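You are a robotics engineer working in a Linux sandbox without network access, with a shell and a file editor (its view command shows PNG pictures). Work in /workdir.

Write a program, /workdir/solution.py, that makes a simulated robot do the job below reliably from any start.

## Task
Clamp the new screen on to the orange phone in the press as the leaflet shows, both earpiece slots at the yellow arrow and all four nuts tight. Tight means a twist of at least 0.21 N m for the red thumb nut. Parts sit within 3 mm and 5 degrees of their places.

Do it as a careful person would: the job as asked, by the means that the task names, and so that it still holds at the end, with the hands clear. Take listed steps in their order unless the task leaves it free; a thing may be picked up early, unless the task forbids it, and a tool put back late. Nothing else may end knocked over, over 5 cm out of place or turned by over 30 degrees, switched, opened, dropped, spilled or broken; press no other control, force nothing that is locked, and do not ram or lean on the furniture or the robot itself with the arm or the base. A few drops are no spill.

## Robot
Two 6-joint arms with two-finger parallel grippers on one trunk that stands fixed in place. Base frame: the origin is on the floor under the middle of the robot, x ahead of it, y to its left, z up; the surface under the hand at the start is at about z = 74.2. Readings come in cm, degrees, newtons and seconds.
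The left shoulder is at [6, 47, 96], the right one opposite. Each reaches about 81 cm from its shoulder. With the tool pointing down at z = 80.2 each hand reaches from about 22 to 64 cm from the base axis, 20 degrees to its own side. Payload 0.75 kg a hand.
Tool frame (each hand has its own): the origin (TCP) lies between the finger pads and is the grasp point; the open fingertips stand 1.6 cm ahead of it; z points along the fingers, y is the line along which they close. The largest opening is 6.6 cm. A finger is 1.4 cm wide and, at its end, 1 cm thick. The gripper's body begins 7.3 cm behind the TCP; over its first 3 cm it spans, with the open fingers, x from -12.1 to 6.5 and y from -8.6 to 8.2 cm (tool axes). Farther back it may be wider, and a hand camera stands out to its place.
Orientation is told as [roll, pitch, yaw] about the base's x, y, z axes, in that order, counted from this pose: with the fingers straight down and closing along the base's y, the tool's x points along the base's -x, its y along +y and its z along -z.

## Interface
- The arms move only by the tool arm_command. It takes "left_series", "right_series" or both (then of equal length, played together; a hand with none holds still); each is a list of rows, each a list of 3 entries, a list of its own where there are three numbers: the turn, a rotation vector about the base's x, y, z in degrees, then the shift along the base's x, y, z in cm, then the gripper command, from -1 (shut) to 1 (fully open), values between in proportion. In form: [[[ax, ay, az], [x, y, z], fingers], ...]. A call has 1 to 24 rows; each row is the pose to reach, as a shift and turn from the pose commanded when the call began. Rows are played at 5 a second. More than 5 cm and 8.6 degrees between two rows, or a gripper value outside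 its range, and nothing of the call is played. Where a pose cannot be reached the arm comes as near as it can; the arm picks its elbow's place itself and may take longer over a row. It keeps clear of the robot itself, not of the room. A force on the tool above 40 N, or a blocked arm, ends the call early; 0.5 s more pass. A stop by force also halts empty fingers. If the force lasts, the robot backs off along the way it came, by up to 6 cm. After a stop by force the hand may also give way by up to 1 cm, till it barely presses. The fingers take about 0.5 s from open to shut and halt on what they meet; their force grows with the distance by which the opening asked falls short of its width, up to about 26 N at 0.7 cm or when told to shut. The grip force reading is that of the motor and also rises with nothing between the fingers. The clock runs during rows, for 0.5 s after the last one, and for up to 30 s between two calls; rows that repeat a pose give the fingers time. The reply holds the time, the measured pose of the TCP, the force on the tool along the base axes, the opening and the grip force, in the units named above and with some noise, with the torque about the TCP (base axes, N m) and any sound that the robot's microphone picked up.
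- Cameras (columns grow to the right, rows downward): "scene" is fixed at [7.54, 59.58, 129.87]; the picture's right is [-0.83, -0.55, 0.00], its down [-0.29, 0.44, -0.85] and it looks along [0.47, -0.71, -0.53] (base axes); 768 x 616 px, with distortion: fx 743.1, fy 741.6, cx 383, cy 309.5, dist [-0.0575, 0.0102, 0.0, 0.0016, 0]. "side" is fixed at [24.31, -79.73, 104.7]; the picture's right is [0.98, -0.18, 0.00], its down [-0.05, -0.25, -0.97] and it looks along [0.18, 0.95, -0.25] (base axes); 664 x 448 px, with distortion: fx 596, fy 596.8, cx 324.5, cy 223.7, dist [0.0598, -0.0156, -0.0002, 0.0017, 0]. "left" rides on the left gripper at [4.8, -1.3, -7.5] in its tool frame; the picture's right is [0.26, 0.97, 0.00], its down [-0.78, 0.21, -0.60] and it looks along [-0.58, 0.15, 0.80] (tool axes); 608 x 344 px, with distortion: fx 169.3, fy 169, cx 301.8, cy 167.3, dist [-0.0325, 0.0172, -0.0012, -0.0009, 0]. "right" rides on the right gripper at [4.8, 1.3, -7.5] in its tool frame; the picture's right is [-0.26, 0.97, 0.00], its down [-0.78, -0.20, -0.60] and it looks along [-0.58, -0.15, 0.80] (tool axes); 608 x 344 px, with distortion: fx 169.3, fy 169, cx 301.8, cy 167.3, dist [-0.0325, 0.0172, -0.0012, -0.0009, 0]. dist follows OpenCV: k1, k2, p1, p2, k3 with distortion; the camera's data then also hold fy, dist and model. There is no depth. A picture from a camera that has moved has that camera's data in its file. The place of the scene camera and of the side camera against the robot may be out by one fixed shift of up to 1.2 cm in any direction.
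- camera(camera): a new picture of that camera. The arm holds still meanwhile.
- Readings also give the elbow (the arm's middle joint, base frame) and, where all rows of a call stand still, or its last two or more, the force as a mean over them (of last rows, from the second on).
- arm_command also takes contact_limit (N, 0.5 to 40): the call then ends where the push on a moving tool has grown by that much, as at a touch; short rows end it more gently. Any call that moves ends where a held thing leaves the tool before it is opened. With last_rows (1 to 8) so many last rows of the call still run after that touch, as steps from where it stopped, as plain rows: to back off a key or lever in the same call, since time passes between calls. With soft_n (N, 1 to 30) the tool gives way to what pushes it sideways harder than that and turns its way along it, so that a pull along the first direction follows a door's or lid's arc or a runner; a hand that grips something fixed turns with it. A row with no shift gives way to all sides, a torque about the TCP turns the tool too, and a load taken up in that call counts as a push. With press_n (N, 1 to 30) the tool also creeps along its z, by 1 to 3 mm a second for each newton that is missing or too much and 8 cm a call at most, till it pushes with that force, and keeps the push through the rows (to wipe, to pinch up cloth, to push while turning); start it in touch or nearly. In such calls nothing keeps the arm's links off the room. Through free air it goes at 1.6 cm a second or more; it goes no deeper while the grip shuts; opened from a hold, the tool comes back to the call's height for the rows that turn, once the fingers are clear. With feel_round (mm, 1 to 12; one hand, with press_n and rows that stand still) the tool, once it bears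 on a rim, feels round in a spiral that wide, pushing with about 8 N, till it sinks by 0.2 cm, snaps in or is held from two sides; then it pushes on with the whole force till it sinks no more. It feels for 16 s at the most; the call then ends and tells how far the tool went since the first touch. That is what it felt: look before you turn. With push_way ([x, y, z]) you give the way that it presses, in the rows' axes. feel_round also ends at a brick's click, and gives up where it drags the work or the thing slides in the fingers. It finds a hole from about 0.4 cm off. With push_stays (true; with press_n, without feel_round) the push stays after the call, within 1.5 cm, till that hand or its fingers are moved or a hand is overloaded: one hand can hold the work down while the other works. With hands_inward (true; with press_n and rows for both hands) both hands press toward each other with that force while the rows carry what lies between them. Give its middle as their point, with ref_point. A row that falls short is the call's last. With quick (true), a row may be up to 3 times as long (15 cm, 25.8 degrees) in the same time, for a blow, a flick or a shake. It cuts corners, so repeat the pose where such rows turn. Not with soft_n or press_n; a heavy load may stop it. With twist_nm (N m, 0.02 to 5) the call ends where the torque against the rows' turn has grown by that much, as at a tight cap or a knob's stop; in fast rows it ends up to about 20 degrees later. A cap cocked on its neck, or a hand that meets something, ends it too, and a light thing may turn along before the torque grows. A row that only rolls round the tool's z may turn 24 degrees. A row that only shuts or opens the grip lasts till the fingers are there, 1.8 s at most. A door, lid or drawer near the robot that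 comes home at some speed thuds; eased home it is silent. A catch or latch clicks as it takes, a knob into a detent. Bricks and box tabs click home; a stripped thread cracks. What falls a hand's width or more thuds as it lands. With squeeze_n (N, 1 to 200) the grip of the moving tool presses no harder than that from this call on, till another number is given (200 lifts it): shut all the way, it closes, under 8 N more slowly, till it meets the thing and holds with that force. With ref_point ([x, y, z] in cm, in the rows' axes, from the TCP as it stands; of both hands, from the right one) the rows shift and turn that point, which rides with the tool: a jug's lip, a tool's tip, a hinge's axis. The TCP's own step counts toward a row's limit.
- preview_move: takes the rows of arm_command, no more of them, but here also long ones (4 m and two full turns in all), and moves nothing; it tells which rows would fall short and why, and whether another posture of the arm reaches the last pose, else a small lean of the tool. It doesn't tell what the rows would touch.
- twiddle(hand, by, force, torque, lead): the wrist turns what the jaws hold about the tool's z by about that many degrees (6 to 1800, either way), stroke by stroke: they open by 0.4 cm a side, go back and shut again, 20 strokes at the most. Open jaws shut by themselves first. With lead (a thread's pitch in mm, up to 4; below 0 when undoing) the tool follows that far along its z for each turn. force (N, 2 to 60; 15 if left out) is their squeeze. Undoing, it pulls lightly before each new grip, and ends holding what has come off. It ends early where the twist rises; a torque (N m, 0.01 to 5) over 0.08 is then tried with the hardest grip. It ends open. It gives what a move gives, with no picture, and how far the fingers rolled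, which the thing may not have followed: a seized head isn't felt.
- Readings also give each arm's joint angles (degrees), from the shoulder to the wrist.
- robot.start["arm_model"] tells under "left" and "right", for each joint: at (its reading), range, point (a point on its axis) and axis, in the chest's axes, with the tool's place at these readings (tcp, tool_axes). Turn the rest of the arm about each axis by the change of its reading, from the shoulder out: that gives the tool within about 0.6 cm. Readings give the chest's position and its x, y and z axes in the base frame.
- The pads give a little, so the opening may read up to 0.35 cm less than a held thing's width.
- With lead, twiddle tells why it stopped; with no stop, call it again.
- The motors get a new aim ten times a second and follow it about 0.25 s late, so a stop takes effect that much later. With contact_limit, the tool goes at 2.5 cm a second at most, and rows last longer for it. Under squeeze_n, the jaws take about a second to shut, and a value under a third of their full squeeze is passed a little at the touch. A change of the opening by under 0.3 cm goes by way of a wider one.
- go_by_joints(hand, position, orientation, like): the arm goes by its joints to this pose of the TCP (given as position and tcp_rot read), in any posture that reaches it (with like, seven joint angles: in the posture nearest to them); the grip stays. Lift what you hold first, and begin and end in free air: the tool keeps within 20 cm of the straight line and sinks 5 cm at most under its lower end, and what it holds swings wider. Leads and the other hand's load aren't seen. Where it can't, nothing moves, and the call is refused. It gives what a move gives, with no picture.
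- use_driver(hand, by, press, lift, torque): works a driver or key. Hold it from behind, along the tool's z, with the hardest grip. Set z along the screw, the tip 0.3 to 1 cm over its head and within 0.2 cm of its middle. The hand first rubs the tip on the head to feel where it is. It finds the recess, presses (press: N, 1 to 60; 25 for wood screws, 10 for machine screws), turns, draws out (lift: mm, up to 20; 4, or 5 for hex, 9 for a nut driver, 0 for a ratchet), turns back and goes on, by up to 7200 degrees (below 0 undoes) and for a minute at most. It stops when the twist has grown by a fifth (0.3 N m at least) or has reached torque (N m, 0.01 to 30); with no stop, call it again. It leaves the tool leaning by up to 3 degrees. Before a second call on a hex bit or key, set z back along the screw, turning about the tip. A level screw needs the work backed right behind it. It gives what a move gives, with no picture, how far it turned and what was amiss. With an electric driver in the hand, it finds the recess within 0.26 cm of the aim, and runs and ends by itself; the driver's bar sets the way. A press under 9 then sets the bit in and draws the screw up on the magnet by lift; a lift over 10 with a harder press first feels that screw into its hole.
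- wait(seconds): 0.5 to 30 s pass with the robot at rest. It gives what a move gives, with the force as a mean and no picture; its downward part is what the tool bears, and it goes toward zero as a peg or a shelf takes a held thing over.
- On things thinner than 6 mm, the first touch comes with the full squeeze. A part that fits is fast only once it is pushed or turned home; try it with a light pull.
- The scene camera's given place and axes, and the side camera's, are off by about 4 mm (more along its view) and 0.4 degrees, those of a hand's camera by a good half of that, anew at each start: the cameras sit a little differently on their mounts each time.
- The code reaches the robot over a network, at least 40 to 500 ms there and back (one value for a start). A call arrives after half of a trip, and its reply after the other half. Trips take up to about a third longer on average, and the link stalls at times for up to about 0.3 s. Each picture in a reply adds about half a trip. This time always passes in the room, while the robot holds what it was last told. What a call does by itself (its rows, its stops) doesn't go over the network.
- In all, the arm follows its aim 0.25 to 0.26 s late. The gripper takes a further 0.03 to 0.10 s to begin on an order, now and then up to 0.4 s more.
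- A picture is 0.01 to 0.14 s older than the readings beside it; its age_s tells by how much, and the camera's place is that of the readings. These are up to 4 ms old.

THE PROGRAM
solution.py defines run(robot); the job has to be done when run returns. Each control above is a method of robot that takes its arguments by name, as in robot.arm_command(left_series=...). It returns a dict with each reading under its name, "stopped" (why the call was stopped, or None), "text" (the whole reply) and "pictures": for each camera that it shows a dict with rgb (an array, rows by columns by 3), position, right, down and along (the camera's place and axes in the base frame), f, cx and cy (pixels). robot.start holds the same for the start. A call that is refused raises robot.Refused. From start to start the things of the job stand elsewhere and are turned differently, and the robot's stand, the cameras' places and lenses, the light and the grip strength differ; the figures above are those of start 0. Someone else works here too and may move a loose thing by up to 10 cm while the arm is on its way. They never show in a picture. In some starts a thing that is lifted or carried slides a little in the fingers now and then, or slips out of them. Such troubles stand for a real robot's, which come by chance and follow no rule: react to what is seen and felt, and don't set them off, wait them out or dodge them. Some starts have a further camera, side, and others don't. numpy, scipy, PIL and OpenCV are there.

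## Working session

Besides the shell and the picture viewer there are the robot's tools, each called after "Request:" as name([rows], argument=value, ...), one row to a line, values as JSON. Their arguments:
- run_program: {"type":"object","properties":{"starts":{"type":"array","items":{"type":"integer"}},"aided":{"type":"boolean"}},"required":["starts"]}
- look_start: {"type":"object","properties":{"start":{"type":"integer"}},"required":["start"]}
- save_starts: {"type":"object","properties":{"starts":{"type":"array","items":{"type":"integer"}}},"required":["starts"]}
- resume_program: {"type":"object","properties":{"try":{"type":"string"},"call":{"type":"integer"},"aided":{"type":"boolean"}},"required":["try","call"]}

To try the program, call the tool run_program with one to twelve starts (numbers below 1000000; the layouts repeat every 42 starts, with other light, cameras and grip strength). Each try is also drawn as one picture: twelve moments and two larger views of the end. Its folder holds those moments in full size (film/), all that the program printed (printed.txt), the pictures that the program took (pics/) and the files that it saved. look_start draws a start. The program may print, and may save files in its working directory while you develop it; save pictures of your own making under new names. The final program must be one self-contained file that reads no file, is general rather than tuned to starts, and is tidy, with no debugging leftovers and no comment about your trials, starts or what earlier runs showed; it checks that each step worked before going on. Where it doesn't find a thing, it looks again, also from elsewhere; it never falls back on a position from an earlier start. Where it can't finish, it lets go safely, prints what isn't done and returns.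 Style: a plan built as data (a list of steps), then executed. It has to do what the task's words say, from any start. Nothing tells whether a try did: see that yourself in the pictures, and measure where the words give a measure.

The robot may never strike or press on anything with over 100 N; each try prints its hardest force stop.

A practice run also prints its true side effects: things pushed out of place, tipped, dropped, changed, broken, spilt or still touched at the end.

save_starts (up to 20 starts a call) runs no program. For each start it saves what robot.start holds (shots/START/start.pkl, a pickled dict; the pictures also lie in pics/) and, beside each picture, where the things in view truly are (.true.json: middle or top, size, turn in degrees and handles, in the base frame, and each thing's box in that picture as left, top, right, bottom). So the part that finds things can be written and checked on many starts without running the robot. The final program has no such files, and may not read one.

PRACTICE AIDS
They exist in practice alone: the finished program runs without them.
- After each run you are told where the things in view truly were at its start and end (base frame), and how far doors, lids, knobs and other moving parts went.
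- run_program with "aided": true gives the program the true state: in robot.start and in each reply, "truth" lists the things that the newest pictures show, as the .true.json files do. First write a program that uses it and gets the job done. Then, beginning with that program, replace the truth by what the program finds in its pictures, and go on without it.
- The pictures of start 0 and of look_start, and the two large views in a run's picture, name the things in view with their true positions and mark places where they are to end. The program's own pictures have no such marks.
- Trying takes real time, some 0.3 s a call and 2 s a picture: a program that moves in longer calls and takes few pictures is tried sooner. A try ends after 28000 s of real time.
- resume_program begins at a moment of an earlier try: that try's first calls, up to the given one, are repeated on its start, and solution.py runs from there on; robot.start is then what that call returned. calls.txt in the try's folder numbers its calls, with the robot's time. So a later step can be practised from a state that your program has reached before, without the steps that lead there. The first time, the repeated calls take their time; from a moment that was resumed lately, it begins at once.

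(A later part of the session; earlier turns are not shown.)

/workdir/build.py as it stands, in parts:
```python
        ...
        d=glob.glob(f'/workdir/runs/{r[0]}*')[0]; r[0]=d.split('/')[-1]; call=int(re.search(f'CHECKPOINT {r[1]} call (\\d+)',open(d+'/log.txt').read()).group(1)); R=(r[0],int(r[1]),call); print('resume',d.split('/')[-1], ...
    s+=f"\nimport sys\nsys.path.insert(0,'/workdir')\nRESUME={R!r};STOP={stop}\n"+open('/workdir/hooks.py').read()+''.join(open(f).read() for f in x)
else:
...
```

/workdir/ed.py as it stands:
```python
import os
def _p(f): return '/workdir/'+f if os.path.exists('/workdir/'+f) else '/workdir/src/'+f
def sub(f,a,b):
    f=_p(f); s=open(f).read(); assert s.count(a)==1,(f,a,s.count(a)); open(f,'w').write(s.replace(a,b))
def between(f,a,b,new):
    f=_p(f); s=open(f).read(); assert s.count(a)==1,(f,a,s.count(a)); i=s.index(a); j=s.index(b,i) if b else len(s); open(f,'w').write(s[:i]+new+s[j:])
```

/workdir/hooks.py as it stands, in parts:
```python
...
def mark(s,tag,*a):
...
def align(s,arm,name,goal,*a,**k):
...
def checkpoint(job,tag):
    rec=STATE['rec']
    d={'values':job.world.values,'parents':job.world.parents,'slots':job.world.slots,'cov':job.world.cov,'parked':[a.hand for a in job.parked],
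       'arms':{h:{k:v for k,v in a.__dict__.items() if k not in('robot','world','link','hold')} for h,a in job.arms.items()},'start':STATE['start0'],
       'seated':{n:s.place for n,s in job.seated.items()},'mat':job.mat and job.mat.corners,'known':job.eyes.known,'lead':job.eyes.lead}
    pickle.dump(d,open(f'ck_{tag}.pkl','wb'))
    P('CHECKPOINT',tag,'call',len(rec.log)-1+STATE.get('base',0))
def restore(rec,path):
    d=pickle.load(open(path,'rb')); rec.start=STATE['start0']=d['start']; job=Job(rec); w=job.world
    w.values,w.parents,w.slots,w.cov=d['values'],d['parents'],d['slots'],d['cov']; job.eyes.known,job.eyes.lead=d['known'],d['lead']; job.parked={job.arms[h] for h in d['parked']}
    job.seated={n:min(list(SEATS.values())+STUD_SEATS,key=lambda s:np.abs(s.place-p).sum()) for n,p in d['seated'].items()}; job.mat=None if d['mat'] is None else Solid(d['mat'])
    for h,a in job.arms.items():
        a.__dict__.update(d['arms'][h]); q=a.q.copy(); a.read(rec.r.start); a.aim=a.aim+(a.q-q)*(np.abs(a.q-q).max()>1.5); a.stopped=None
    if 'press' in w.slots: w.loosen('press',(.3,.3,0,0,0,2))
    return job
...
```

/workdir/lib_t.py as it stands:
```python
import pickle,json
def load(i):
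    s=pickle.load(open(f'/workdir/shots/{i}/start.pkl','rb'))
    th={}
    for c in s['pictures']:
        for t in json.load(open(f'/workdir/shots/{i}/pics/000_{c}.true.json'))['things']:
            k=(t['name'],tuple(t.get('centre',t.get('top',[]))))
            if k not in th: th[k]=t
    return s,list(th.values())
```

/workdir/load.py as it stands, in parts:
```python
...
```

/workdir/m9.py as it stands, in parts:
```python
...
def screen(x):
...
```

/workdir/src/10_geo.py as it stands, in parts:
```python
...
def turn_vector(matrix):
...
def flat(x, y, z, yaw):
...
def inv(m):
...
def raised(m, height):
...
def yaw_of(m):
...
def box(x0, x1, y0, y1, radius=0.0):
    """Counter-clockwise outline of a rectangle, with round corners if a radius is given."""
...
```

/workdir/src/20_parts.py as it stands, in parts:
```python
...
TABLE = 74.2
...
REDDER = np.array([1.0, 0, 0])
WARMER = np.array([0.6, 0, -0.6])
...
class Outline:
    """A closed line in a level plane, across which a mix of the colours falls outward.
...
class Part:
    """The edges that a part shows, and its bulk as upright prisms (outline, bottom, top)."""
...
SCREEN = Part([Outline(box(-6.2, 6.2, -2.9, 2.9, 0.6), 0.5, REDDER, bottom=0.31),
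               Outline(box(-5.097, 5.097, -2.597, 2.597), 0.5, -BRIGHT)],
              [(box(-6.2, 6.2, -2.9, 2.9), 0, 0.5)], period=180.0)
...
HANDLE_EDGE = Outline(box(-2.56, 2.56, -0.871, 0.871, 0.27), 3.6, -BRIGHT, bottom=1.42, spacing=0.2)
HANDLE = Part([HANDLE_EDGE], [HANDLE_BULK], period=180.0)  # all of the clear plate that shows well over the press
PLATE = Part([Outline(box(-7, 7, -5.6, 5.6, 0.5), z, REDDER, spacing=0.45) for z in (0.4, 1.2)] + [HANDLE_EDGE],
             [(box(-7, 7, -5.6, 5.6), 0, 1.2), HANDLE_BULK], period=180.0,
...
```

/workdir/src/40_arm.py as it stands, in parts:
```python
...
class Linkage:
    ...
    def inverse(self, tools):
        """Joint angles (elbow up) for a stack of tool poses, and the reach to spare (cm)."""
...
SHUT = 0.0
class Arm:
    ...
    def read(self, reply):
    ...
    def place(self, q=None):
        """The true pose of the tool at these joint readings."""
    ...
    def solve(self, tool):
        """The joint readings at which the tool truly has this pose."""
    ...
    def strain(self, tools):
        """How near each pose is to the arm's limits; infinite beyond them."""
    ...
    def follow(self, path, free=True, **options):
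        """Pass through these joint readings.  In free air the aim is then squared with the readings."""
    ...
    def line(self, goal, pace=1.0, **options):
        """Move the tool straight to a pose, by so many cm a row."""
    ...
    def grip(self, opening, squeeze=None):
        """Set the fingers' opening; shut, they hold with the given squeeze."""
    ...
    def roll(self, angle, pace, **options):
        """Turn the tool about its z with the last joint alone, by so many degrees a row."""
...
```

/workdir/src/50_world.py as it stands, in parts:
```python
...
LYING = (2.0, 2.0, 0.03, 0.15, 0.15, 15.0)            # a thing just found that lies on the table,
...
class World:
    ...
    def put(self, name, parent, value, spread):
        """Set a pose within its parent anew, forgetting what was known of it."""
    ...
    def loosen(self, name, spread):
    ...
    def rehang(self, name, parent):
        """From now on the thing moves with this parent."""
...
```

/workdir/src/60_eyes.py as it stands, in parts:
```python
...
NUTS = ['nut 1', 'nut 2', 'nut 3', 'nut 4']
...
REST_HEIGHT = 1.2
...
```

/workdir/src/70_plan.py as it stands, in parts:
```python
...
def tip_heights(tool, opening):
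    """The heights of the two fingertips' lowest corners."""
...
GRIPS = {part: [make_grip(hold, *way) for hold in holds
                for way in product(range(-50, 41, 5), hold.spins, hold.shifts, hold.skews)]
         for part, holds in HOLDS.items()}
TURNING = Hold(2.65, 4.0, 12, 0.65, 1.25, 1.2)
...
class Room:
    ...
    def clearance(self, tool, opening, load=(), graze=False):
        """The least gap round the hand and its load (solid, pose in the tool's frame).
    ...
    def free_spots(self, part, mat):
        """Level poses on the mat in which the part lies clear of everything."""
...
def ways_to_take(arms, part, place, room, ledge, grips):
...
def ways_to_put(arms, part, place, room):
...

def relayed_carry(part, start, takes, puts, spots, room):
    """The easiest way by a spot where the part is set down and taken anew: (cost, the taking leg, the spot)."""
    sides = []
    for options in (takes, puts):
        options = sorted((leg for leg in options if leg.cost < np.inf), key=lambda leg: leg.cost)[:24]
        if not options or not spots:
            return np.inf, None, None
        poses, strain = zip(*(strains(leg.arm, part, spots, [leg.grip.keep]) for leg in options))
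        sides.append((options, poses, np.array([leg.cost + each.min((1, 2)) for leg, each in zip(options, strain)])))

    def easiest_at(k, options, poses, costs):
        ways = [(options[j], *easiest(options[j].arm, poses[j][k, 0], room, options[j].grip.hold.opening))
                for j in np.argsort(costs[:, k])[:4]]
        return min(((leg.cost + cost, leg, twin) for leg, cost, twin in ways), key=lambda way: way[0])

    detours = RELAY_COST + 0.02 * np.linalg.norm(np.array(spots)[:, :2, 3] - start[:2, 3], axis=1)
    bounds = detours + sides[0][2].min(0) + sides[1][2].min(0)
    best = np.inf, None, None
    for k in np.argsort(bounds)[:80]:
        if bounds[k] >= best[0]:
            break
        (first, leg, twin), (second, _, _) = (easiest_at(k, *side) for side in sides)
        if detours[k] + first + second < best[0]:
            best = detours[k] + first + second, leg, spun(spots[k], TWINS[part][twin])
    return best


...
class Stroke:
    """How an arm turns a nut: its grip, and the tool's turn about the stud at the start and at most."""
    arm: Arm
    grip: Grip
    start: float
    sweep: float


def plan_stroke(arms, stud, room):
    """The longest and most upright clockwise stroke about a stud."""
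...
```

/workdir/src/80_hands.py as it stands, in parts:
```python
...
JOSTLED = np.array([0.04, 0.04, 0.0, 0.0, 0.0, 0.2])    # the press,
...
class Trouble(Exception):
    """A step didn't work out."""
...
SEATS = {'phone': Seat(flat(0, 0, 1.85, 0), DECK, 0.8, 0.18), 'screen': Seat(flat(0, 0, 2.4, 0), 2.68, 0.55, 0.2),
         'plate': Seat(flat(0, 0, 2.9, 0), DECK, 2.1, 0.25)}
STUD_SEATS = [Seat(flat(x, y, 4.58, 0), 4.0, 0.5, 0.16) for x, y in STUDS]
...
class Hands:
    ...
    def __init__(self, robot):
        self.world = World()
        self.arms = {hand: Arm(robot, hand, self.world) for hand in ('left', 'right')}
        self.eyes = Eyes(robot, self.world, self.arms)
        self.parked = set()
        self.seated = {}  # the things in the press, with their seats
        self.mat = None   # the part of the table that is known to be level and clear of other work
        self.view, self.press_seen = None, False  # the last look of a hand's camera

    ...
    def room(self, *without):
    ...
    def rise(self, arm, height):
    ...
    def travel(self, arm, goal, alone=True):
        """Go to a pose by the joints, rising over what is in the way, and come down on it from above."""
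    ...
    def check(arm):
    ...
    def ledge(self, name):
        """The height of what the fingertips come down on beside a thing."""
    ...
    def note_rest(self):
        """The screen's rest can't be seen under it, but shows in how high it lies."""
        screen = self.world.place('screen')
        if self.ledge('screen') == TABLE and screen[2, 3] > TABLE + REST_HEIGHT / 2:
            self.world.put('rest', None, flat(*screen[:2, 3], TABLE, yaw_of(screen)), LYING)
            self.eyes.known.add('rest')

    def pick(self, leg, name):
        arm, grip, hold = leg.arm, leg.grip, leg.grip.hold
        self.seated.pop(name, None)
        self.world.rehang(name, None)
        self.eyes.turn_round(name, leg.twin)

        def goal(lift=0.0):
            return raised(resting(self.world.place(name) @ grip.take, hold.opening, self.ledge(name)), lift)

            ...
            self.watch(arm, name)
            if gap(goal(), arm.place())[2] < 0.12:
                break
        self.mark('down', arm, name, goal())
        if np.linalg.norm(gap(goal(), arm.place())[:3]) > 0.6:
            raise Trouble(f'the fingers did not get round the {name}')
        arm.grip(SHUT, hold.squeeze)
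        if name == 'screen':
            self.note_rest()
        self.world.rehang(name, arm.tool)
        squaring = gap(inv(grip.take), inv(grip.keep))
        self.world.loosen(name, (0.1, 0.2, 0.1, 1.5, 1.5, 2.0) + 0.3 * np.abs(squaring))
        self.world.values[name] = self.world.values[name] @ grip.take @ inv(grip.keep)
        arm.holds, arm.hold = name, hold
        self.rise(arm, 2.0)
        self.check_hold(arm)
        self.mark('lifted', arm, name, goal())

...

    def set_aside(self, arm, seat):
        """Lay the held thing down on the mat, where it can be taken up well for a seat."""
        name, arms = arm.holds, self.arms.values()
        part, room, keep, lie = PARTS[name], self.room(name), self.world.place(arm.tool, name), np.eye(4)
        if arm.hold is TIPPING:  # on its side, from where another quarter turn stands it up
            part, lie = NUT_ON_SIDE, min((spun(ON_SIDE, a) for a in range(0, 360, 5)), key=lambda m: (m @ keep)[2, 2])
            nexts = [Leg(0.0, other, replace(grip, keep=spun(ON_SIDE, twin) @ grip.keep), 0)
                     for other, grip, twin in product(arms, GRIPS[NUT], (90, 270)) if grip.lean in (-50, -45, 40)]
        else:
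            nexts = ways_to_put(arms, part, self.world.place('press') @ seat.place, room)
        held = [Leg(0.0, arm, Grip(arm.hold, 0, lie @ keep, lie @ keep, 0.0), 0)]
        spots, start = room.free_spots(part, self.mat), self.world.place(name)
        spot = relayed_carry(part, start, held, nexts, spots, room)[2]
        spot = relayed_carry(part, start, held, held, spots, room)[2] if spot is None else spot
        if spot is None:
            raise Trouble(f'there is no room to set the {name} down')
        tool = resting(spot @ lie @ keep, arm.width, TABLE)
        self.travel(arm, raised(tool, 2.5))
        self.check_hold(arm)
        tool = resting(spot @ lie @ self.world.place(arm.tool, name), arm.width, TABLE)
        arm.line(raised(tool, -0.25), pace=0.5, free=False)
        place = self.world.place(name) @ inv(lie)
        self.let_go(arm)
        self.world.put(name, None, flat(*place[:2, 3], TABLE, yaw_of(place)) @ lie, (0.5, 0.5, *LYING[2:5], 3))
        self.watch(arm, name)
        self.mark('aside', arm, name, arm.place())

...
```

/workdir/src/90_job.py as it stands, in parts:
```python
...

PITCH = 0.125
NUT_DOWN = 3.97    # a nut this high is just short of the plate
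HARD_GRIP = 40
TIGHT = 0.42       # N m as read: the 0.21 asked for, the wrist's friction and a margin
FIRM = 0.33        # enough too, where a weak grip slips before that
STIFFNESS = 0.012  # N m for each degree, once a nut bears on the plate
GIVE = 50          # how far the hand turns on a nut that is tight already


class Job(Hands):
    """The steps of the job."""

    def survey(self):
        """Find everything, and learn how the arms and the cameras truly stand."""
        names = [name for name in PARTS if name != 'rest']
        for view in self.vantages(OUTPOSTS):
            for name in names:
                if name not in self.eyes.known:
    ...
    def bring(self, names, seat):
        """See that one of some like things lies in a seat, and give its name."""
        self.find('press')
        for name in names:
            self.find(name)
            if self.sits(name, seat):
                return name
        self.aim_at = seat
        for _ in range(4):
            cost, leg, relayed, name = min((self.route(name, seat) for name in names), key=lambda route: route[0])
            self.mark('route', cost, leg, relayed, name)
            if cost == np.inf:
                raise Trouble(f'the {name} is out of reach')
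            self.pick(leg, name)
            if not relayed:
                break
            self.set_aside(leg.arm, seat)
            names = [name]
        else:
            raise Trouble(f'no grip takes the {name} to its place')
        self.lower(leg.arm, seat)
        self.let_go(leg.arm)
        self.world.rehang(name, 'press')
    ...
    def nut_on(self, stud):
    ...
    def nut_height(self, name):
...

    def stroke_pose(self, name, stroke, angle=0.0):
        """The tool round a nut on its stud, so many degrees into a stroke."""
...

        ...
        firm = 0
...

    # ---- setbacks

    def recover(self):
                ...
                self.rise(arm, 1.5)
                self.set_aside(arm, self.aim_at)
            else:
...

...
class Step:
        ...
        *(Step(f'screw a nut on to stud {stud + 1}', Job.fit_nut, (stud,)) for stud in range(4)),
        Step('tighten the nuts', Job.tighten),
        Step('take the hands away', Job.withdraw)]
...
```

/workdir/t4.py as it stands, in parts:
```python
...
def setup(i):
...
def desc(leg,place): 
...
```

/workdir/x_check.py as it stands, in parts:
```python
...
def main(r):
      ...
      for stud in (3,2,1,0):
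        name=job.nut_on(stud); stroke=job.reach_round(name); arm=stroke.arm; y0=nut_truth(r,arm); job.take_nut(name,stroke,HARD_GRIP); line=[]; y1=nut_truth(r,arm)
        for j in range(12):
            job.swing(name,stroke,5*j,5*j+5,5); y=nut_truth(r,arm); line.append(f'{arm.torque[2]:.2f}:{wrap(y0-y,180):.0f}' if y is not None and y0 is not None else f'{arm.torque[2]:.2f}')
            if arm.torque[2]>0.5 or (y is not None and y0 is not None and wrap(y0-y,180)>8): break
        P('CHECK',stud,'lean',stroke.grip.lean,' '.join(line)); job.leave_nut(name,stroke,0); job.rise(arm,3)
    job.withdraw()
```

```bash
cd /workdir; cat > e.py <<'E'
from ed import *
sub('20_parts.py',"PLATE = Part([Outline(box(-7, 7, -5.6, 5.6, 0.5), z, REDDER, spacing=0.45) for z in (0.4, 1.2)] + [HANDLE_EDGE],","PLATE = Part([Outline(box(-7, 7, -5.6, 5.6, 0.5), 1.2, 1.5 * WARMER, bottom=0.47, weight=0.6), HANDLE_EDGE],")
sub('80_hands.py',"if self.ledge('screen') == TABLE and screen[2, 3] > TABLE + REST_HEIGHT / 2:","if 'screen' not in self.handled and screen[2, 3] > TABLE + REST_HEIGHT / 2:")
sub('80_hands.py',"        self.mat = None ","        self.handled = {}  # the things that have been taken up, with the seats they are meant for\n        self.mat = None ")
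sub('80_hands.py',"    def pick(self, leg, name):","    def pick(self, leg, name, seat):")
sub('80_hands.py',"            self.note_rest()\n        self.world.rehang(name, arm.tool)","            self.note_rest()\n        self.handled[name] = seat\n        self.world.rehang(name, arm.tool)")
sub('80_hands.py','''    def set_aside(self, arm, seat):
        """Lay the held thing down on the mat, where it can be taken up well for a seat."""
        name, arms = arm.holds, self.arms.values()''','''    def set_aside(self, arm):
        """Lay the held thing down on the mat, where it can be taken up well for its seat."""
        name, seat, arms = arm.holds, self.handled[arm.holds], self.arms.values()''')
sub('90_job.py',"        self.aim_at = seat\n","")
sub('90_job.py',"self.pick(leg, name)","self.pick(leg, name, seat)")
sub('90_job.py',"self.set_aside(leg.arm, seat)","self.set_aside(leg.arm)")
sub('90_job.py',"self.set_aside(arm, self.aim_at)","self.set_aside(arm)")
sub('70_plan.py','''its grip, and the tool's turn about the stud at the start and at most."""''','''its grip, the tool's heading at the start, and how far it can go clockwise."""''')
sub('70_plan.py','''    sweep: float
''','''    sweep: float
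    at: float = 0.0     # how far it has gone,
    taken: float = 0.0  # and where it took the nut
''')
between('90_job.py','PITCH = 0.125','class Job','''PITCH = 0.125
NUT_DOWN = 3.92    # a nut this high is just short of the plate
HARD_GRIP = 40
LOOSE = 0.24       # N m as read: the wrist's friction alone may show as much
TIGHT = 0.5        # the 0.21 asked for, that friction and a margin
FIRM = 0.36        # enough too, where a weak grip keeps slipping at it
STIFFNESS = 0.012  # N m for each degree, once a nut bears on the plate
GIVE = 40          # how far the hand turns on a nut that doesn't move
TIPPED = 0.2       # the share of a lone nut's way down that only tips the plate over the screen's edge


''')
between('90_job.py','    def stroke_pose','    # ---- setbacks','''    def stroke_pose(self, name, stroke, angle):
        """The tool round a nut on its stud, so many degrees into a stroke."""
        nut = flat(*self.world.place(name, 'press')[:3, 3], stroke.start - angle)
        return self.world.place('press') @ nut @ stroke.grip.keep

    def reach_round(self, name):
        """Bring open fingers round a nut on its stud, ready for a stroke."""
        stud = self.world.place('press') @ flat(*self.seated[name].place[:2, 3], NUT_DOWN, 0)
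        stroke = plan_stroke(self.arms.values(), stud, self.room(name))
        self.mark('plan', stroke)
        if not stroke.sweep:
            raise Trouble(f'there is no room to turn the {name}')

        def above():
            return raised(self.stroke_pose(name, stroke, 0), 2.2)

        arm = stroke.arm
        arm.opening = TURNING.opening
        self.travel(arm, above())
        self.align(arm, name, above, [(0, 0, 1.6)], 0.2, arm.line)
        arm.line(self.stroke_pose(name, stroke, 0), pace=0.6)
        self.check(arm)
        return stroke

    def swing(self, name, stroke, end, pace):
        """Turn the hand about a stud to an angle of its stroke, by so many degrees a row."""
        arm = stroke.arm
        if stroke.grip.lean:
            angles = np.linspace(stroke.at, end, int(abs(end - stroke.at) / min(pace, 7)) + 2)
            path = np.array([arm.solve(self.stroke_pose(name, stroke, angle)) for angle in angles])
            offset = (arm.q - path[0]) * (arm.opening == SHUT)
            arm.follow(path[1:] + offset, free=arm.opening != SHUT)
        else:
            arm.roll(end - stroke.at, pace)
        stroke.at = end
        self.check_fingers(name, arm)

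    def check_fingers(self, name, arm):
        self.check(arm)
        if arm.opening == SHUT and abs(arm.width - TURNING.width) > 0.4:
            raise Trouble(f'the fingers are not on the {name}')

    def take_nut(self, name, stroke, angle, squeeze):
        """Swing the open fingers to an angle of the stroke and shut them on the nut."""
        arm = stroke.arm
        if angle != stroke.at:
            self.swing(name, stroke, angle, 21)
        self.align(arm, name, lambda: self.stroke_pose(name, stroke, angle), [(0, 0, 1.6)], 0.16, arm.line)
        arm.grip(SHUT, squeeze)
        self.check_fingers(name, arm)
        stroke.taken = angle

    def leave_nut(self, name, stroke):
        """Open the fingers, and give the turn made since they shut."""
        stroke.arm.grip(TURNING.opening)
        angle = stroke.at - stroke.taken
        self.world.values[name][2, 3] -= PITCH * angle / 360
        self.world.loosen(name, (0, 0, 0.01 + 0.2 * PITCH * abs(angle) / 360, 0, 0, 0))
        self.world.loosen('press', 3 * JOSTLED)
        return angle

    def fit_nut(self, stud):
        """See that a nut is on a stud and run down to just short of the plate, and give its name."""
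        name = self.nut_on(stud) or self.bring([name for name in NUTS if name not in self.seated], STUD_SEATS[stud])
        if self.nut_height(name) < NUT_DOWN + 0.15:
            return name
        stroke, turned = self.reach_round(name), 0.0
        while turned < 3600:
            self.take_nut(name, stroke, 0, TURNING.squeeze)
            left = (self.nut_height(name) - NUT_DOWN) * 360 / PITCH
            self.swing(name, stroke, np.clip(left, 0, stroke.sweep), 16)
            self.mark('twist', stroke.arm, name, stroke.at, stroke.arm.stopped)
            firm = stroke.arm.torque[2] > TIGHT
            turned += self.leave_nut(name, stroke)
            if left - stroke.at < 60 or firm:
                self.rise(stroke.arm, 3)
                return name
        raise Trouble(f'the {name} does not go down its stud')

    def drive(self, name, stroke):
        """Turn a nut in steps, short ones as its twist grows, till it is tight; gives the turn and the twists."""
        turned, twists = 0.0, []
        while turned < 2000:
            self.take_nut(name, stroke, 0, HARD_GRIP)
            tight = False
            while stroke.at < stroke.sweep and not tight:
                step = (TIGHT - max(twists[-2:])) / STIFFNESS if turned + stroke.at >= GIVE else 0
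                self.swing(name, stroke, min(stroke.at + np.clip(step, 5, 28), stroke.sweep), 10)
                twists.append(stroke.arm.torque[2])
                tight = twists[-1] > TIGHT or np.count_nonzero(np.array(twists[-11:]) > FIRM) > 7
            self.mark('tight', stroke.arm, name, stroke.at, twists)
            turned += self.leave_nut(name, stroke)
            if tight:
                return turned, np.array(twists)
        raise Trouble(f'the {name} does not get tight')

    def level(self, stud):
        """Bring a nut to where it bears on the plate while that lies flat: down till it is tight, then back."""
        name = self.fit_nut(stud)
        stroke = self.reach_round(name)
        back = TIPPED * self.drive(name, stroke)[0] + 2 * GIVE
        while back > 1:
            self.take_nut(name, stroke, min(back, stroke.sweep), HARD_GRIP)
            self.swing(name, stroke, 0, 10)
            back += self.leave_nut(name, stroke)
        self.rise(stroke.arm, 3)

    def tighten_nut(self, stud):
        """Tighten a nut, and tell whether it was tight already: then its twist leaps up at once."""
        name = self.fit_nut(stud)
        stroke = self.reach_round(name)
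        twists = self.drive(name, stroke)[1]
        self.rise(stroke.arm, 3)
        rising = twists[:np.argmax(twists > 0.8 * min(twists.max(), TIGHT))]
        return len(rising) < GIVE / 5 and np.count_nonzero(rising > LOOSE) < 2

    def tighten(self, order):
        """Go round the nuts till the last one that moved has left the others tight."""
        settled = 0
        for stud in order * 6:
            settled = settled + 1 if self.tighten_nut(stud) else 1
            if settled == len(order):
                return
        raise Trouble('the nuts keep giving')

''')
sub('90_job.py',"""        Step('tighten the nuts', Job.tighten),""","""        Step('level the plate', Job.level, (3,)),
        Step('tighten the nuts crosswise', Job.tighten, ((2, 1, 0, 3),)),""")
sub('hooks.py',"'seated':{n:s.place","'handled':{n:s.place for n,s in job.handled.items()},'seated':{n:s.place")
sub('hooks.py',"; job.mat=None if","; job.handled={n:min(list(SEATS.values())+STUD_SEATS,key=lambda s:np.abs(s.place-p).sum()) for n,p in d.get('handled',d['seated']).items()}; job.mat=None if")
s=open('x_check.py').read()
s=s.replace("job.take_nut(name,stroke,HARD_GRIP)","job.take_nut(name,stroke,0,HARD_GRIP)").replace("job.swing(name,stroke,5*j,5*j+5,5)","job.swing(name,stroke,min(stroke.sweep,4*j+4),5)").replace("job.leave_nut(name,stroke,0)","job.leave_nut(name,stroke)").replace("arm.torque[2]>0.5 ","arm.torque[2]>0.55 ").replace("180)>8","180)>4")
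open('x_check.py','w').write(s)
E
python e.py; cat > t11.py <<'E'
from t4 import *
import t4
for i in (39,28):
  job=setup(i); w=job.world; w.put('phone','press',SEATS['phone'].place,LYING); S=w.place('screen'); print(i,S[:3,3],yaw_of(S),w.place('press')[:3,3])
  arm=job.arms['left']; room=job.room('screen'); out=[]
  for g in GRIPS[SCREEN]:
    T=S@g.take; q,sp=arm.link.inverse(T[None]); q=q[0]
    if tip_heights(g.take,5.75).max()<g.hold.ceiling and q[4]>12: out.append((q[2],q[1],sp[0],g.lean,*turn_vector((g.take@inv(g.keep))[:3,:3]),g.keep[0,3],q[4],room.clearance(T,6.6,graze=True)))
  out=np.array(sorted(out,reverse=True)); print(out[:8].round(1),arm.link.limits[1])
E
python t11.py
```

```text
39 [63.1 17.3 75.4] 64.0 [50.1 -0.6 74.2]
[[ 34.2  68.    0.4  15.  -12.   -0.8   8.    1.7  65.7   0.3]
 [ 34.2  68.    0.4 -15.  -12.   -0.8   8.    1.7  65.7   0.3]
 [ 33.9  68.6   0.3  20.  -12.   -0.8   8.    1.8  66.4   0.3]
 [ 33.9  68.6   0.3 -20.  -12.   -0.8   8.    1.8  66.4   0.3]
 [ 33.6  68.    0.4  10.  -12.   -0.8   8.    1.6  65.9   0.3]
 [ 33.6  68.    0.4 -10.  -12.   -0.8   8.    1.6  65.9   0.3]
 [ 33.3  68.9   0.2  20.  -12.   -0.8   8.    0.4  66.2   0.2]
 [ 33.3  68.9   0.2 -20.  -12.   -0.8   8.    0.4  66.2   0.2]] [-104.   70.]
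28 [58.1 15.1 75.4] 72.0 [41.8 -5.7 74.2]
[[ 64.9  55.9   5.1  35.  -12.   -0.8   8.    2.1  50.6   0.3]
 [ 64.9  55.9   5.1 -35.  -12.   -0.8   8.    2.1  50.6   0.3]
 [ 64.7  55.    5.3  30.  -12.   -0.8   8.    2.   49.    0.3]
 [ 64.7  55.    5.3 -30.  -12.   -0.8   8.    2.   48.9   0.3]
 [ 64.5  57.2   4.8  40.  -12.   -0.8   8.    2.2  53.    0. ]
 [ 64.5  57.2   4.8 -40.  -12.   -0.8   8.    2.2  52.9   0.3]
 [ 64.1  54.4   5.3 -25.  -12.   -0.8   8.    1.9  48.1   0.3]
 [ 64.1  54.4   5.3  25.  -12.   -0.8   8.    1.9  48.1   0.3]] [-104.   70.]
```

```bash
cd /workdir; cat > t11.py <<'E'
from t4 import *
for i in (39,28):
  job=setup(i); w=job.world; w.put('phone','press',SEATS['phone'].place,LYING); S=w.place('screen'); A=job.arms.values(); room=job.room('screen')
  takes=ways_to_take(A,SCREEN,S,room,job.ledge('screen'),GRIPS[SCREEN]); puts=ways_to_put(A,SCREEN,w.place('press')@SEATS['screen'].place,room)
  print(i,[(round(l.cost,1),desc(l,S)) for l in sorted(takes,key=lambda l:l.cost)[:5]],[(round(l.cost,1),l.arm.hand,l.grip.lean) for l in sorted(puts,key=lambda l:l.cost)[:3]],len(room.free_spots(SCREEN,job.mat)))
  arm=job.arms['left']; out=[]
  for g in GRIPS[SCREEN]:
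    T=S@g.take; q,sp=arm.link.inverse(T[None]); q=q[0]
    if q[2]>20 and q[1]<70: out.append((g.cost,*q,sp[0],g.lean,*turn_vector((g.take@inv(g.keep))[:3,:3]),g.keep[0,3],room.clearance(T,6.6,graze=True),arm.strain(T[None])[0]))
  out=np.array(sorted(out,key=lambda o:o[0]+min(o[-1],50))); print(out[:8].round(1))
print(arm.link.limits)
E
python t11.py
```

```text
39 [(np.float64(8.4), 'l10s8/12e34'), (np.float64(8.5), 'l15s8/12e34'), (np.float64(8.7), 'l-10s8/12e34'), (np.float64(8.8), 'l-15s8/12e34'), (np.float64(8.8), 'l5s8/12e32')] [(np.float64(1.0), 'right', 20), (np.float64(1.1), 'right', 25), (np.float64(1.2), 'right', -20)] 134
[[  5.2  23.   68.5  33.2  15.3  65.9  88.6   0.3  15.  -12.   -0.8   8.    0.3   0.2   2.1]
 [  5.   24.7  68.7  32.1   9.4  66.4  92.8   0.2  10.  -12.   -0.8   8.    0.2   0.2   2.4]
 [  5.5  23.4  68.   33.6   9.8  65.9  91.2   0.4  10.  -12.   -0.8   8.    1.6   0.3   1.9]
 [  5.4  23.   68.5  33.2  15.2  65.9 -91.4   0.3 -15.  -12.   -0.8   8.    0.3   0.2   2.1]
 [  5.7  21.6  68.   34.2  15.7  65.7  87.    0.4  15.  -12.   -0.8   8.    1.7   0.3   1.8]
 [  5.2  24.7  68.7  32.1   9.3  66.4 -87.2   0.2 -10.  -12.   -0.8   8.    0.2   0.2   2.4]
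 [  5.8  23.4  68.   33.6   9.6  65.9 -88.7   0.4 -10.  -12.   -0.8   8.    1.6   0.3   1.9]
 [  6.   21.6  68.   34.2  15.6  65.7 -92.9   0.4 -15.  -12.   -0.8   8.    1.7   0.3   1.8]]
28 [(np.float64(2.1), 'l15/4'), (np.float64(2.1), 'l10/4e38'), (np.float64(2.3), 'l20/4'), (np.float64(2.4), 'l-15/4'), (np.float64(2.4), 'l-10/4e38')] [(np.float64(0.0), 'right', 0), (np.float64(0.0), 'right', 0), (np.float64(0.1), 'right', 5)] 20
[[  1.5  26.6  64.3  40.3  15.2  69.8  93.5   1.2  15.   -4.    0.   -0.    0.3   4.3   0.6]
 [  1.3  28.4  65.1  38.1   9.7  71.3  97.3   1.   10.   -4.    0.    0.    0.2   4.8   0.8]
 [  1.8  24.9  64.1  41.7  20.9  69.   89.5   1.3  20.   -4.    0.    0.    0.4   3.8   0.5]
 [  1.8  26.6  64.3  40.3  15.1  69.8 -86.5   1.2 -15.   -4.    0.   -0.    0.3   4.3   0.6]
 [  1.6  28.4  65.1  38.1   9.6  71.3 -82.7   1.  -10.   -4.    0.   -0.    0.2   4.8   0.8]
 [  1.2  30.1  66.3  35.2   4.3  73.6 100.8   0.7   5.   -4.    0.   -0.    0.1   5.2   1.3]
 [  1.9  27.   64.1  40.    9.9  70.6  95.8   1.2  10.   -4.    0.    0.    1.6   4.4   0.6]
 [  2.   24.9  64.1  41.7  20.8  69.  -90.5   1.3 -20.   -4.   -0.   -0.    0.4   3.8   0.5]]
[[-175.  175.]
 [-104.   70.]
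 [   2.  178.]
 [-175.  175.]
 [-105.  126.]
 [-175.  175.]]
```

```bash
cd /workdir; cat > e.py <<'E'
from ed import *
sub('70_plan.py','''        options = sorted((leg for leg in options if leg.cost < np.inf), key=lambda leg: leg.cost)[:24]
''','''        options = shortlist(options)
''')
sub('70_plan.py','''def relayed_carry(''','''def shortlist(legs, count=20):
    """For each arm, the easiest legs that differ in how they keep the part."""
    kept = {}
    for leg in sorted((leg for leg in legs if leg.cost < np.inf), key=lambda leg: leg.cost):
        kept.setdefault(leg.arm, {}).setdefault(leg.grip.keep.tobytes(), leg)
    return [leg for each in kept.values() for leg in list(each.values())[:count]]


def relayed_carry(''')
E
python e.py; (python t4.py 0 > o1.txt &  python t4.py 1 > o2.txt; wait); sort -n o1.txt o2.txt | cut -d'|' -f1-4 | awk '{printf "%s;", $0} NR%2==0{print ""}'; grep -c XXX o1.txt o2.txt
```

```text
 0 |l20 0.9 |l20 1.1 |r30s-30 3.8 ; 1 |l0 0.0 |l5 0.1 |l30 1.9 ;
 2 |l5 0.1 |l5/4 1.6 |r20 0.9 ; 3 |l15 0.8 |l10 2.8> |l40s40 5.8 ;
 4 |l0 0.1 |l5 0.6 |l30s10 2.7 ; 5 |l0 0.1 |l0/8 3.4 |l-40s30 6.0 ;
 6 |l0 0.0 |l0 0.0 |l25E 2.4 ; 7 |l0 0.0 |l0 0.1 |l25E 2.8 ;
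 8 |l0 0.0 |l0 0.0 |l20 0.9 ; 9 |l0 0.0 |l0 0.0 |l25s10 2.0 ;
10 |l10 0.5 |l10 0.7 |r35s-10 3.5 ;11 |l0 0.1 |l0 0.2 |l35s30 4.5 ;
12 |l0 0.0 |l5 0.1 |l20E 2.3 ;13 |l5 0.2 |l0 1.1 |l35s10 3.7 ;
14 |l0 0.1 |l0 0.0 |l30s30 4.3 ;15 |l5 0.1 |l5 0.1 |l30s20 3.9 ;
16 |l0 0.1 |l0 0.1 |r30s-10 2.5 ;17 |l5 0.1 |l0 0.2 |l30s20 3.8 ;
18 |l5 0.1 |l5 0.1 |l25E 2.6 ;19 |l0 0.0 |l0 0.0 |l15 0.6 ;
20 |l-10 0.9 |l15 0.6 |r25 1.7 ;21 |l15 1.1 |l15/4e38 2.9 |r20 1.2 ;
22 |l0 0.1 |l0 0.1 |l35s10 3.6 ;23 |l0 0.1 |l0 0.1 |r30 2.3 ;
24 |l5 0.1 |l15 2.6> |l35s30 4.5 ;25 |l0 0.0 |l5 0.3 |l35s30 4.5 ;
26 |l5 0.1 |l5 0.8 |r30s-10 2.6 ;27 |l20 1.5 |l30s8/4 4.8 |r35s-40 4.9 ;
28 |l20 1.3 |l15/12e37 6.8 |r25s-10 2.4 ;29 |l25 1.4 |l10 3.8> |r-40E 5.1 ;
30 |l0 0.0 |l0 0.0 |l20 1.3 ;31 |l0 0.0 |l0 0.0 |r25E 3.0 ;
32 |l5 0.1 |l0 0.1 |l15 0.8 ;33 |l5 0.1 |l0 0.1 |l35s30 4.6 ;
34 |l10 0.3 |l20/4e40 4.7> |r30s-30 4.0 ;35 |l0 0.3 |l0 0.3 |r35s-10 3.4 ;
36 |l0 0.1 |l0 0.0 |r35s-10 3.3 ;37 |l0 0.0 |l10 0.5 |l35s10 3.4 ;
38 |l25 1.6 |l25/4 3.5 |r25 1.3 ;39 |l30 2.6 |l10s8/12e34 12.9> |r20 1.1 ;
40 |l0 0.0 |l15e36 1.8 |l30s30 4.3 ;41 |l10 0.4 |l10 0.6 |r25 1.6 ;
o1.txt:0
o2.txt:0
```

```bash
cd /workdir; python build.py dev x_check.py; cat > sm <<'E'
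#!/bin/bash
# sm RUN_START : troubles, steps, tightening
d=$(ls -d /workdir/runs/$1*|head -1); grep 'STEP' $d/log.txt | sed 's/.*call \([0-9]*\) .* t=\(.*\)/#\1 \2s/' | tr '\n' ' '; echo " fails $(grep -c FAIL $d/log.txt)"
grep 'TROUBLE\|CHECK \|Traceback\|Error\|'"${2:-  tight}" $d/log.txt | sed 's/  */ /g; s/ w [0-9.]* G/ G/' | cut -c1-${W:-150}
E
chmod +x sm
```

```text
(no output)
```

Request:
run_program(starts=[39,29,8], aided=true)

```text
start 39: the program ran to its end; ended at 120 s after 57 calls; force stops 0; side effects: none; picture: runs/026_start39/film.png
truly, at the start (base frame, cm): screen press middle [50.1, -0.6, 76.5], turned -100.0 degrees; orange phone middle [48.0, 28.3, 74.6], turned 46.0 degrees; new phone screen middle [63.1, 17.3, 75.6], turned 64.0 degrees; clear press plate middle [61.4, -25.5, 76.0], turned -93.0 degrees; red thumb nut middle [40.0, -17.4, 75.0], turned 77.0 degrees; red thumb nut middle [45.1, -23.1, 75.0], turned -60.0 degrees; red thumb nut middle [49.2, -17.3, 75.0], turned 78.0 degrees; red thumb nut middle [43.1, -29.1, 75.0], turned -20.0 degrees; screen rest middle [63.1, 17.3, 74.8], turned -116.0 degrees; new port board middle [44.0, 42.0, 75.6], turned 0.0 degrees; board rest middle [44.0, 42.0, 74.8], turned -90.0 degrees; yellow cloth middle [38.2, -54.7, 75.8]
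truly, at the end (base frame, cm): screen press middle [50.1, -0.6, 76.5], turned -100.0 degrees; orange phone middle [50.2, -0.6, 76.4], turned -100.0 degrees; new phone screen middle [63.1, 17.3, 75.6], turned 64.0 degrees; clear press plate middle [61.4, -25.5, 76.0], turned -93.0 degrees; red thumb nut middle [40.0, -17.4, 75.0], turned 77.0 degrees; red thumb nut middle [45.1, -23.1, 75.0], turned -60.0 degrees; red thumb nut middle [49.2, -17.3, 75.0], turned 78.0 degrees; red thumb nut middle [43.1, -29.1, 75.0], turned -20.0 degrees; new port board middle [44.0, 42.0, 75.6], turned 0.0 degrees; board rest middle [44.0, 42.0, 74.8], turned -90.0 degrees; yellow cloth middle [38.2, -54.7, 75.8]; yellow scrap tray middle [60.5, 42.0, 75.1], turned -90.0 degrees; blue tray middle [60.5, -55.5, 75.5], turned -90.0 degrees; burnt port board middle [63.0, 55.0, 74.4], turned -10.0 degrees
the screen is out of reach
the screen is out of reach
the screen is out of reach
the screen is out of reach
the screen is out of reach
the screen is out of reach
Not done: lay the screen on the phone; lay the plate on the screen; screw a nut on to stud 1; screw a nut on to stud 2; screw a nut on to stud 3; screw a nut on to stud 4; level the plate; tighten the nuts crosswise

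start 29: the program ran to its end; ended at 424 s after 241 calls; force stops 0; side effects: none; picture: runs/026_start29/film.png
truly, at the start (base frame, cm): screen press middle [51.5, 2.1, 76.5], turned -91.0 degrees; orange phone middle [47.7, 27.1, 74.6], turned 56.0 degrees; new phone screen middle [60.1, 20.6, 75.6], turned 102.0 degrees; clear press plate middle [66.5, -14.2, 76.0], turned -85.0 degrees; red thumb nut middle [47.8, -13.2, 75.0], turned -97.0 degrees; red thumb nut middle [49.1, -19.7, 75.0], turned 158.0 degrees; red thumb nut middle [53.3, -14.5, 75.0], turned 69.0 degrees; red thumb nut middle [45.0, -29.8, 75.0], turned 175.0 degrees; screen rest middle [60.1, 20.6, 74.8], turned -78.0 degrees; new port board middle [49.0, 42.0, 75.6], turned 0.0 degrees; board rest middle [49.0, 42.0, 74.8], turned -90.0 degrees
truly, at the end (base frame, cm): screen press middle [51.5, 2.1, 76.5], turned -91.0 degrees; orange phone middle [51.5, 2.0, 76.4], turned -91.0 degrees; new phone screen middle [51.5, 2.0, 76.8], turned -91.0 degrees; clear press plate middle [63.5, -13.5, 76.0], turned -60.0 degrees; red thumb nut middle [47.8, -13.2, 75.0], turned -97.0 degrees; red thumb nut middle [49.1, -19.7, 75.0], turned 158.0 degrees; red thumb nut middle [53.3, -14.5, 75.0], turned 69.0 degrees; red thumb nut middle [45.0, -29.8, 75.0], turned 175.0 degrees; new port board middle [49.0, 42.0, 75.6], turned 0.0 degrees; yellow cloth middle [43.2, -54.7, 75.8]; board rest middle [49.0, 42.0, 74.8], turned -90.0 degrees; yellow scrap tray middle [65.5, 42.0, 75.1], turned -90.0 degrees; screen rest middle [60.1, 20.6, 74.8], turned -78.0 degrees
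the left arm was stopped: stopped in row 1 (left hand): the 
the plate is not where it was
the plate is not where it was
the plate is not where it was
the plate is not where it was
the right hand does not come to its place by the plate
the plate is not where it was
the plate is not where it was
Not done: lay the plate on the screen; screw a nut on to stud 1; screw a nut on to stud 2; screw a nut on to stud 3; screw a nut on to stud 4; level the plate; tighten the nuts crosswise

start 8: the program ran to its end; ended at 1183 s after 661 calls; force stops 2, the hardest at 40 N; side effects: none; picture: runs/026_start8/film.png
truly, at the start (base frame, cm): screen press middle [39.5, 8.6, 76.5], turned -90.0 degrees; orange phone middle [41.6, 33.0, 74.6], turned -157.0 degrees; new phone screen middle [58.6, 30.4, 75.6], turned 77.0 degrees; clear press plate middle [55.2, 9.6, 76.0], turned -87.0 degrees; red thumb nut middle [38.2, -12.2, 75.0], turned -150.0 degrees; red thumb nut middle [40.6, -17.6, 75.0], turned 147.0 degrees; red thumb nut middle [56.8, -4.8, 75.0], turned 115.0 degrees; red thumb nut middle [50.7, -11.2, 75.0], turned -74.0 degrees; screen rest middle [58.6, 30.4, 74.8], turned -103.0 degrees; new port board middle [39.0, 52.0, 75.6], turned 0.0 degrees; press leaflet middle [74.9, 9.0, 87.3], turned -90.0 degrees; board rest middle [39.0, 52.0, 74.8], turned -90.0 degrees
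truly, at the end (base frame, cm): screen press middle [37.1, 10.0, 76.5], turned -87.0 degrees; orange phone middle [37.1, 9.9, 76.4], turned -88.0 degrees; new phone screen middle [37.1, 9.9, 76.8], turned -87.0 degrees; clear press plate middle [37.2, 10.0, 78.8], turned -88.0 degrees; red thumb nut middle [32.5, 14.8, 78.9], turned 34.0 degrees; red thumb nut middle [41.8, 5.2, 78.9], turned -3.0 degrees; red thumb nut middle [33.0, 4.8, 78.9], turned -91.0 degrees; red thumb nut middle [41.3, 15.2, 78.9], turned -112.0 degrees; yellow cloth middle [33.2, -44.7, 75.8]; new port board middle [39.0, 52.0, 75.6], turned 0.0 degrees; board rest middle [39.0, 52.0, 74.8], turned -90.0 degrees; blue tray middle [55.5, -45.5, 75.5], turned -90.0 degrees; yellow scrap tray middle [55.5, 52.0, 75.1], turned -90.0 degrees; screen rest middle [58.6, 30.4, 74.8], turned -103.0 degrees; burnt port board middle [58.0, 65.0, 74.4], turned -10.0 degrees
the screen cannot be seated as it is held
the left arm was stopped: stopped in row 3 (left hand): the 
the nut 2 is not where it was
the left arm was stopped: stopped in row 2 (left hand): the 
the left arm was stopped: stopped in row 2 (left hand): the 
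the nut 2 is not where it was
the left arm was stopped: stopped in row 3 (left hand): the 
the nut 2 is not in the hand
the nut 2 is not where it was
Not done: tighten the nuts crosswise
```

```bash
cd /workdir; W=200 ./sm 026_start8; W=200 ./lg 026_start8 | sed -n '/STEP level/,$p' | grep -v "  tight" | head -50
```

```text
#0 0s #17 45s #47 95s #94 165s #124 214s #193 354s #263 495s #357 678s #428 828s #475 894s  fails 41
#60 t=117 TROUBLE lay the screen on the phone : the screen cannot be seated as it is held
#454 t=862 tight nut 3 335 z 3.92 G 21.90 P [39.25 8.93] -90.3 3 0 2 8 6 2 4 -2 -2 5 7 7 1 1
#467 t=881 tight nut 3 235 z 3.81 G 21.90 P [39.24 8.92] -90.2 5 7 7 1 1 2 -3 2 5 0 7 7 37 55
#502 t=927 tight nut 2 335 z 3.94 G 21.70 P [39.21 8.85] -90.5 -4 8 2 10 9 3 11 14 9 4 1 1 9 0
#519 t=951 tight nut 2 267 z 3.82 G 21.90 P [39.14 8.89] -90.0 1 9 0 8 1 -4 5 8 8 9 26 30 42 56
#549 t=996 tight nut 4 335 z 3.90 G 22.10 P [39.16 8.87] -89.9 -4 -4 12 12 9 13 9 4 18 14 16 -1 -4 5
#562 t=1015 tight nut 4 157 z 3.78 G 21.70 P [39.2 8.85] -89.8 14 16 -1 -4 5 15 24 29 35 40 38 23 20 56
#591 t=1055 tight nut 1 335 z 3.93 G 21.70 P [39.13 8.96] -90.0 -1 1 0 6 6 6 3 5 9 2 2 1 4 3
#607 t=1076 TROUBLE tighten the nuts crosswise : the left arm was stopped: stopped in row 3 (left hand): the held thing left the tool; the commanded pose is now the measured one
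#613 t=1090 TROUBLE tighten the nuts crosswise : the nut 2 is not where it was
#630 t=1123 TROUBLE tighten the nuts crosswise : the left arm was stopped: stopped in row 2 (left hand): the force on the tool passed its limit at 40 N (the readings are from after the stop); the comm
#632 t=1126 TROUBLE recover : the left arm was stopped: stopped in row 2 (left hand): the held thing left the tool; the commanded pose is now the measured one
#634 t=1129 TROUBLE tighten the nuts crosswise : the nut 2 is not where it was
#650 t=1158 TROUBLE tighten the nuts crosswise : the left arm was stopped: stopped in row 3 (left hand): the force on the tool passed its limit at 40 N (the readings are from after the stop); the comm
#654 t=1166 TROUBLE recover : the nut 2 is not in the hand
#657 t=1173 TROUBLE tighten the nuts crosswise : the nut 2 is not where it was
CHECKPOINT 8 call 428 STEP level the plate t=828
#428 t=828 stroke left lean 0 sweep 335.00
   v112 left plate FAIL 0.08 6/78 0.00
CHECKPOINT 9 call 475 STEP tighten the nuts crosswise t=894
#475 t=894 stroke left lean 0 sweep 335.00
#521 t=953 stroke left lean 0 sweep 335.00
#564 t=1017 stroke left lean 0 sweep 335.00
#607 t=1076 TROUBLE tighten the nuts crosswise : the left arm was stopped: stopped in row 3 (left hand): the held thing left the tool; the commanded pose is now the measured one
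#609 t=1079 stroke left lean 0 sweep 335.00
   v122 left press FAIL 0.23 33/390 0.00
   v122 left nut 1 FAIL 0.02 1/50 0.00
   v122 left nut 3 FAIL 0.53 30/55 0.00
   v122 left nut 2 FAIL 0.11 6/50 0.00
#613 t=1090 TROUBLE tighten the nuts crosswise : the nut 2 is not where it was
#617 t=1095 route nut 2 [43.09 14.1 77.66] yaw -2 cost 0.68  left lean 0 skew [0. 0. 0.] w 2.65
   v124 left plate FAIL 0.60 40/78 0.00
   v124 left nut 3 FAIL 0.13 6/50 0.00
   v125 left nut 3 FAIL 0.10 3/52 0.00
#626 t=1118 down nut 2 miss [-0.06 0.  -0.15 0.4  0.4 -0.12] w 4.43 Fz 2.20 tips [0.24 0.24] z 3.41 tilt 0.9
   v127 left press FAIL 0.25 19/387 0.00
   v127 left nut 3 FAIL 0.03 1/56 0.00
#629 t=1121 lifted nut 2 miss [-0.02 -0.02 -0.11 1.22 1.31 0.14] w 2.54 Fz -24.10 tips [0.27 0.28] z 3.57 tilt 1.0
#630 t=1123 TROUBLE tighten the nuts crosswise : the left arm was stopped: stopped in row 2 (left hand): the force on the tool passed its limit at 40 N (the readings are from after the stop); the comm
#632 t=1126 TROUBLE recover : the left arm was stopped: stopped in row 2 (left hand): the held thing left the tool; the commanded pose is now the measured one
#632 t=1126 route nut 2 [42.63 14.58 83.45] yaw -48 cost 0.01  left lean 0 skew [0. 0. 0.] w 2.65
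   v128 left press FAIL 0.12 18/401 0.00
   v128 left nut 1 FAIL 0.05 2/50 0.00
   v128 left nut 4 FAIL 0.11 6/50 0.00
   v128 left nut 2 FAIL 0.12 6/50 0.00
   v128 left nut 2 FAIL 0.11 6/50 0.00
#634 t=1129 TROUBLE tighten the nuts crosswise : the nut 2 is not where it was
   v129 left press FAIL 0.17 32/401 0.00
   v129 left plate FAIL 0.39 25/78 0.00
   v129 left nut 1 FAIL 0.12 7/50 0.00
   v129 left nut 4 FAIL 0.23 12/50 0.00
#638 t=1134 route nut 2 [41.74 14.82 77.45] yaw 1 cost 0.16  left lean 0 skew [0. 0. 0.] w 2.65
   v130 left press FAIL 0.44 50/387 0.00
   v130 left nut 1 FAIL 0.12 5/53 0.00
   v131 left nut 1 FAIL 0.02 1/56 0.00
   v131 left nut 4 FAIL 0.33 17/50 0.00
   v132 left nut 1 FAIL 0.07 3/58 0.00
   v132 left nut 4 FAIL 0.23 12/50 0.00
#646 t=1152 down nut 2 miss [ 0.19 -0.2  0.05 -1.01 -0.25 -0.21] w 4.41 Fz 4.40 tips [0.42 0.42] z 3.31 tilt 2.5
   v133 left press FAIL 0.03 2/383 0.00
   v133 left nut 4 FAIL 0.04 2/50 0.00
#649 t=1156 lifted nut 2 miss [ 0.04 -0.22 0.16 -1.26 -0.13 -0.24] w 2.71 Fz -24.90 tips [0.53 0.54] z 3.34 tilt 1.2
#650 t=1158 TROUBLE tighten the nuts crosswise : the left arm was stopped: stopped in row 3 (left hand): the force on the tool passed its limit at 40 N (the readings are from after the stop); the comm
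#654 t=1166 TROUBLE recover : the nut 2 is not in the hand
#654 t=1166 route nut 2 [48.06 13.84 76.86] yaw -15 cost 0.75  left lean 5 skew [0. 0. 0.] w 2.65
   v134 left nut 1 FAIL 0.17 8/50 0.00
```

```bash
cd /workdir; W=200 ./lg 026_start29 | sed -n '/STEP lay the plate/,$p' | head -50;  ./lg 026_start39 | grep -v FAIL | tail -5
```

```text
CHECKPOINT 3 call 144 STEP lay the plate on the screen t=272
#144 t=272 route plate [ 66.75 -14.54 74.13] yaw 95 cost 5.08  right lean -40 skew [0. 0. 0.] w 5.05
   v55 right plate FAIL 0.54 95/215 0.00
#152 t=287 TROUBLE lay the plate on the screen : the plate is not where it was
#156 t=293 route plate [ 66.87 -14.4  74.2 ] yaw 94 cost 5.14  right lean -40 skew [0. 0. 0.] w 5.05
   v59 right plate FAIL 0.53 93/215 0.00
#163 t=301 TROUBLE lay the plate on the screen : the plate is not where it was
#167 t=306 route plate [ 66.87 -14.39 74.2 ] yaw 94 cost 5.14  right lean -40 skew [0. 0. 0.] w 5.05
   v63 right plate FAIL 0.53 94/215 0.00
#174 t=315 TROUBLE lay the plate on the screen : the plate is not where it was
#178 t=320 route plate [ 66.88 -14.36 74.2 ] yaw 94 cost 5.15  right lean -40 skew [0. 0. 0.] w 5.05
   v67 right plate FAIL 0.53 94/215 0.00
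#186 t=332 TROUBLE lay the plate on the screen : the plate is not where it was
#190 t=337 route plate [ 66.88 -14.38 74.2 ] yaw 94 cost 5.15  right lean -40 skew [0. 0. 0.] w 5.05
   v71 right plate FAIL 0.61 96/215 0.00
#198 t=348 down plate miss [-0.12 -0.02 -0.23 -0.46 -0.44 -0.19] w 6.62 Fz 4.10 tips [1.35 1.4 ] z -0.02 tilt 0.5
#201 t=352 lifted plate miss [-0.12 0.05 -0.19 -0.66 -1.36 -0.17] w 5.16 Fz -11.30 tips [1.38 1.45] z 1.02 tilt 2.5
   v74 right press FAIL 0.23 38/386 0.00
  align [0.  0.11 0.24] looks 1 moves 6
#212 t=373 hover plate miss [ 0.  0.11 2.34 0.23 -0.51 0.15] w 5.17 Fz 14.40 tips [1.5 1.53] in press [-0.12 0.04 5.24 0.5  0.24 0.15]
#213 t=375 jiggle plate miss [ 0.05 0.2  2.34 0.28 -0.71 0.52] w 5.17 Fz 19.20 tips [1.5 1.53] z 5.27 tilt 1.0
   v75 right press FAIL 0.27 52/382 0.00
#215 t=380 seated plate miss [ 0.02 0.26 2.39 0.19 -2.  0.96] w 5.17 Fz 16.50 tips [1.32 1.35] in press [-0.28 0.13 5.29 2.  0.25 0.95]
   v76 right press FAIL 0.40 60/386 0.00
#223 t=394 TROUBLE lay the plate on the screen : the right hand does not come to its place by the plate
   v77 right plate FAIL 0.62 70/217 0.00
   v77 right plate FAIL 0.65 78/218 0.00
#228 t=403 TROUBLE recover : the plate is not where it was
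#228 t=403 route plate [ 63.62 -13.55 76.26] yaw -60 cost 5.25  right lean -40 skew [0. 0. 0.] w 5.05
   v80 right plate FAIL 0.55 97/215 0.00
#238 t=417 TROUBLE lay the plate on the screen : the plate is not where it was
CHECKPOINT end call 241
#52 t=108 route screen [63.61 17.32 75.43] yaw 64 cost inf  left lean -50 skew [-12.  1. -8.] w 5.75
#52 t=108 TROUBLE lay the screen on the phone : the screen is out of reach
#54 t=112 route screen [63.61 17.32 75.43] yaw 64 cost inf  left lean -50 skew [-12.  1. -8.] w 5.75
#54 t=112 TROUBLE lay the screen on the phone : the screen is out of reach
CHECKPOINT end call 57
```

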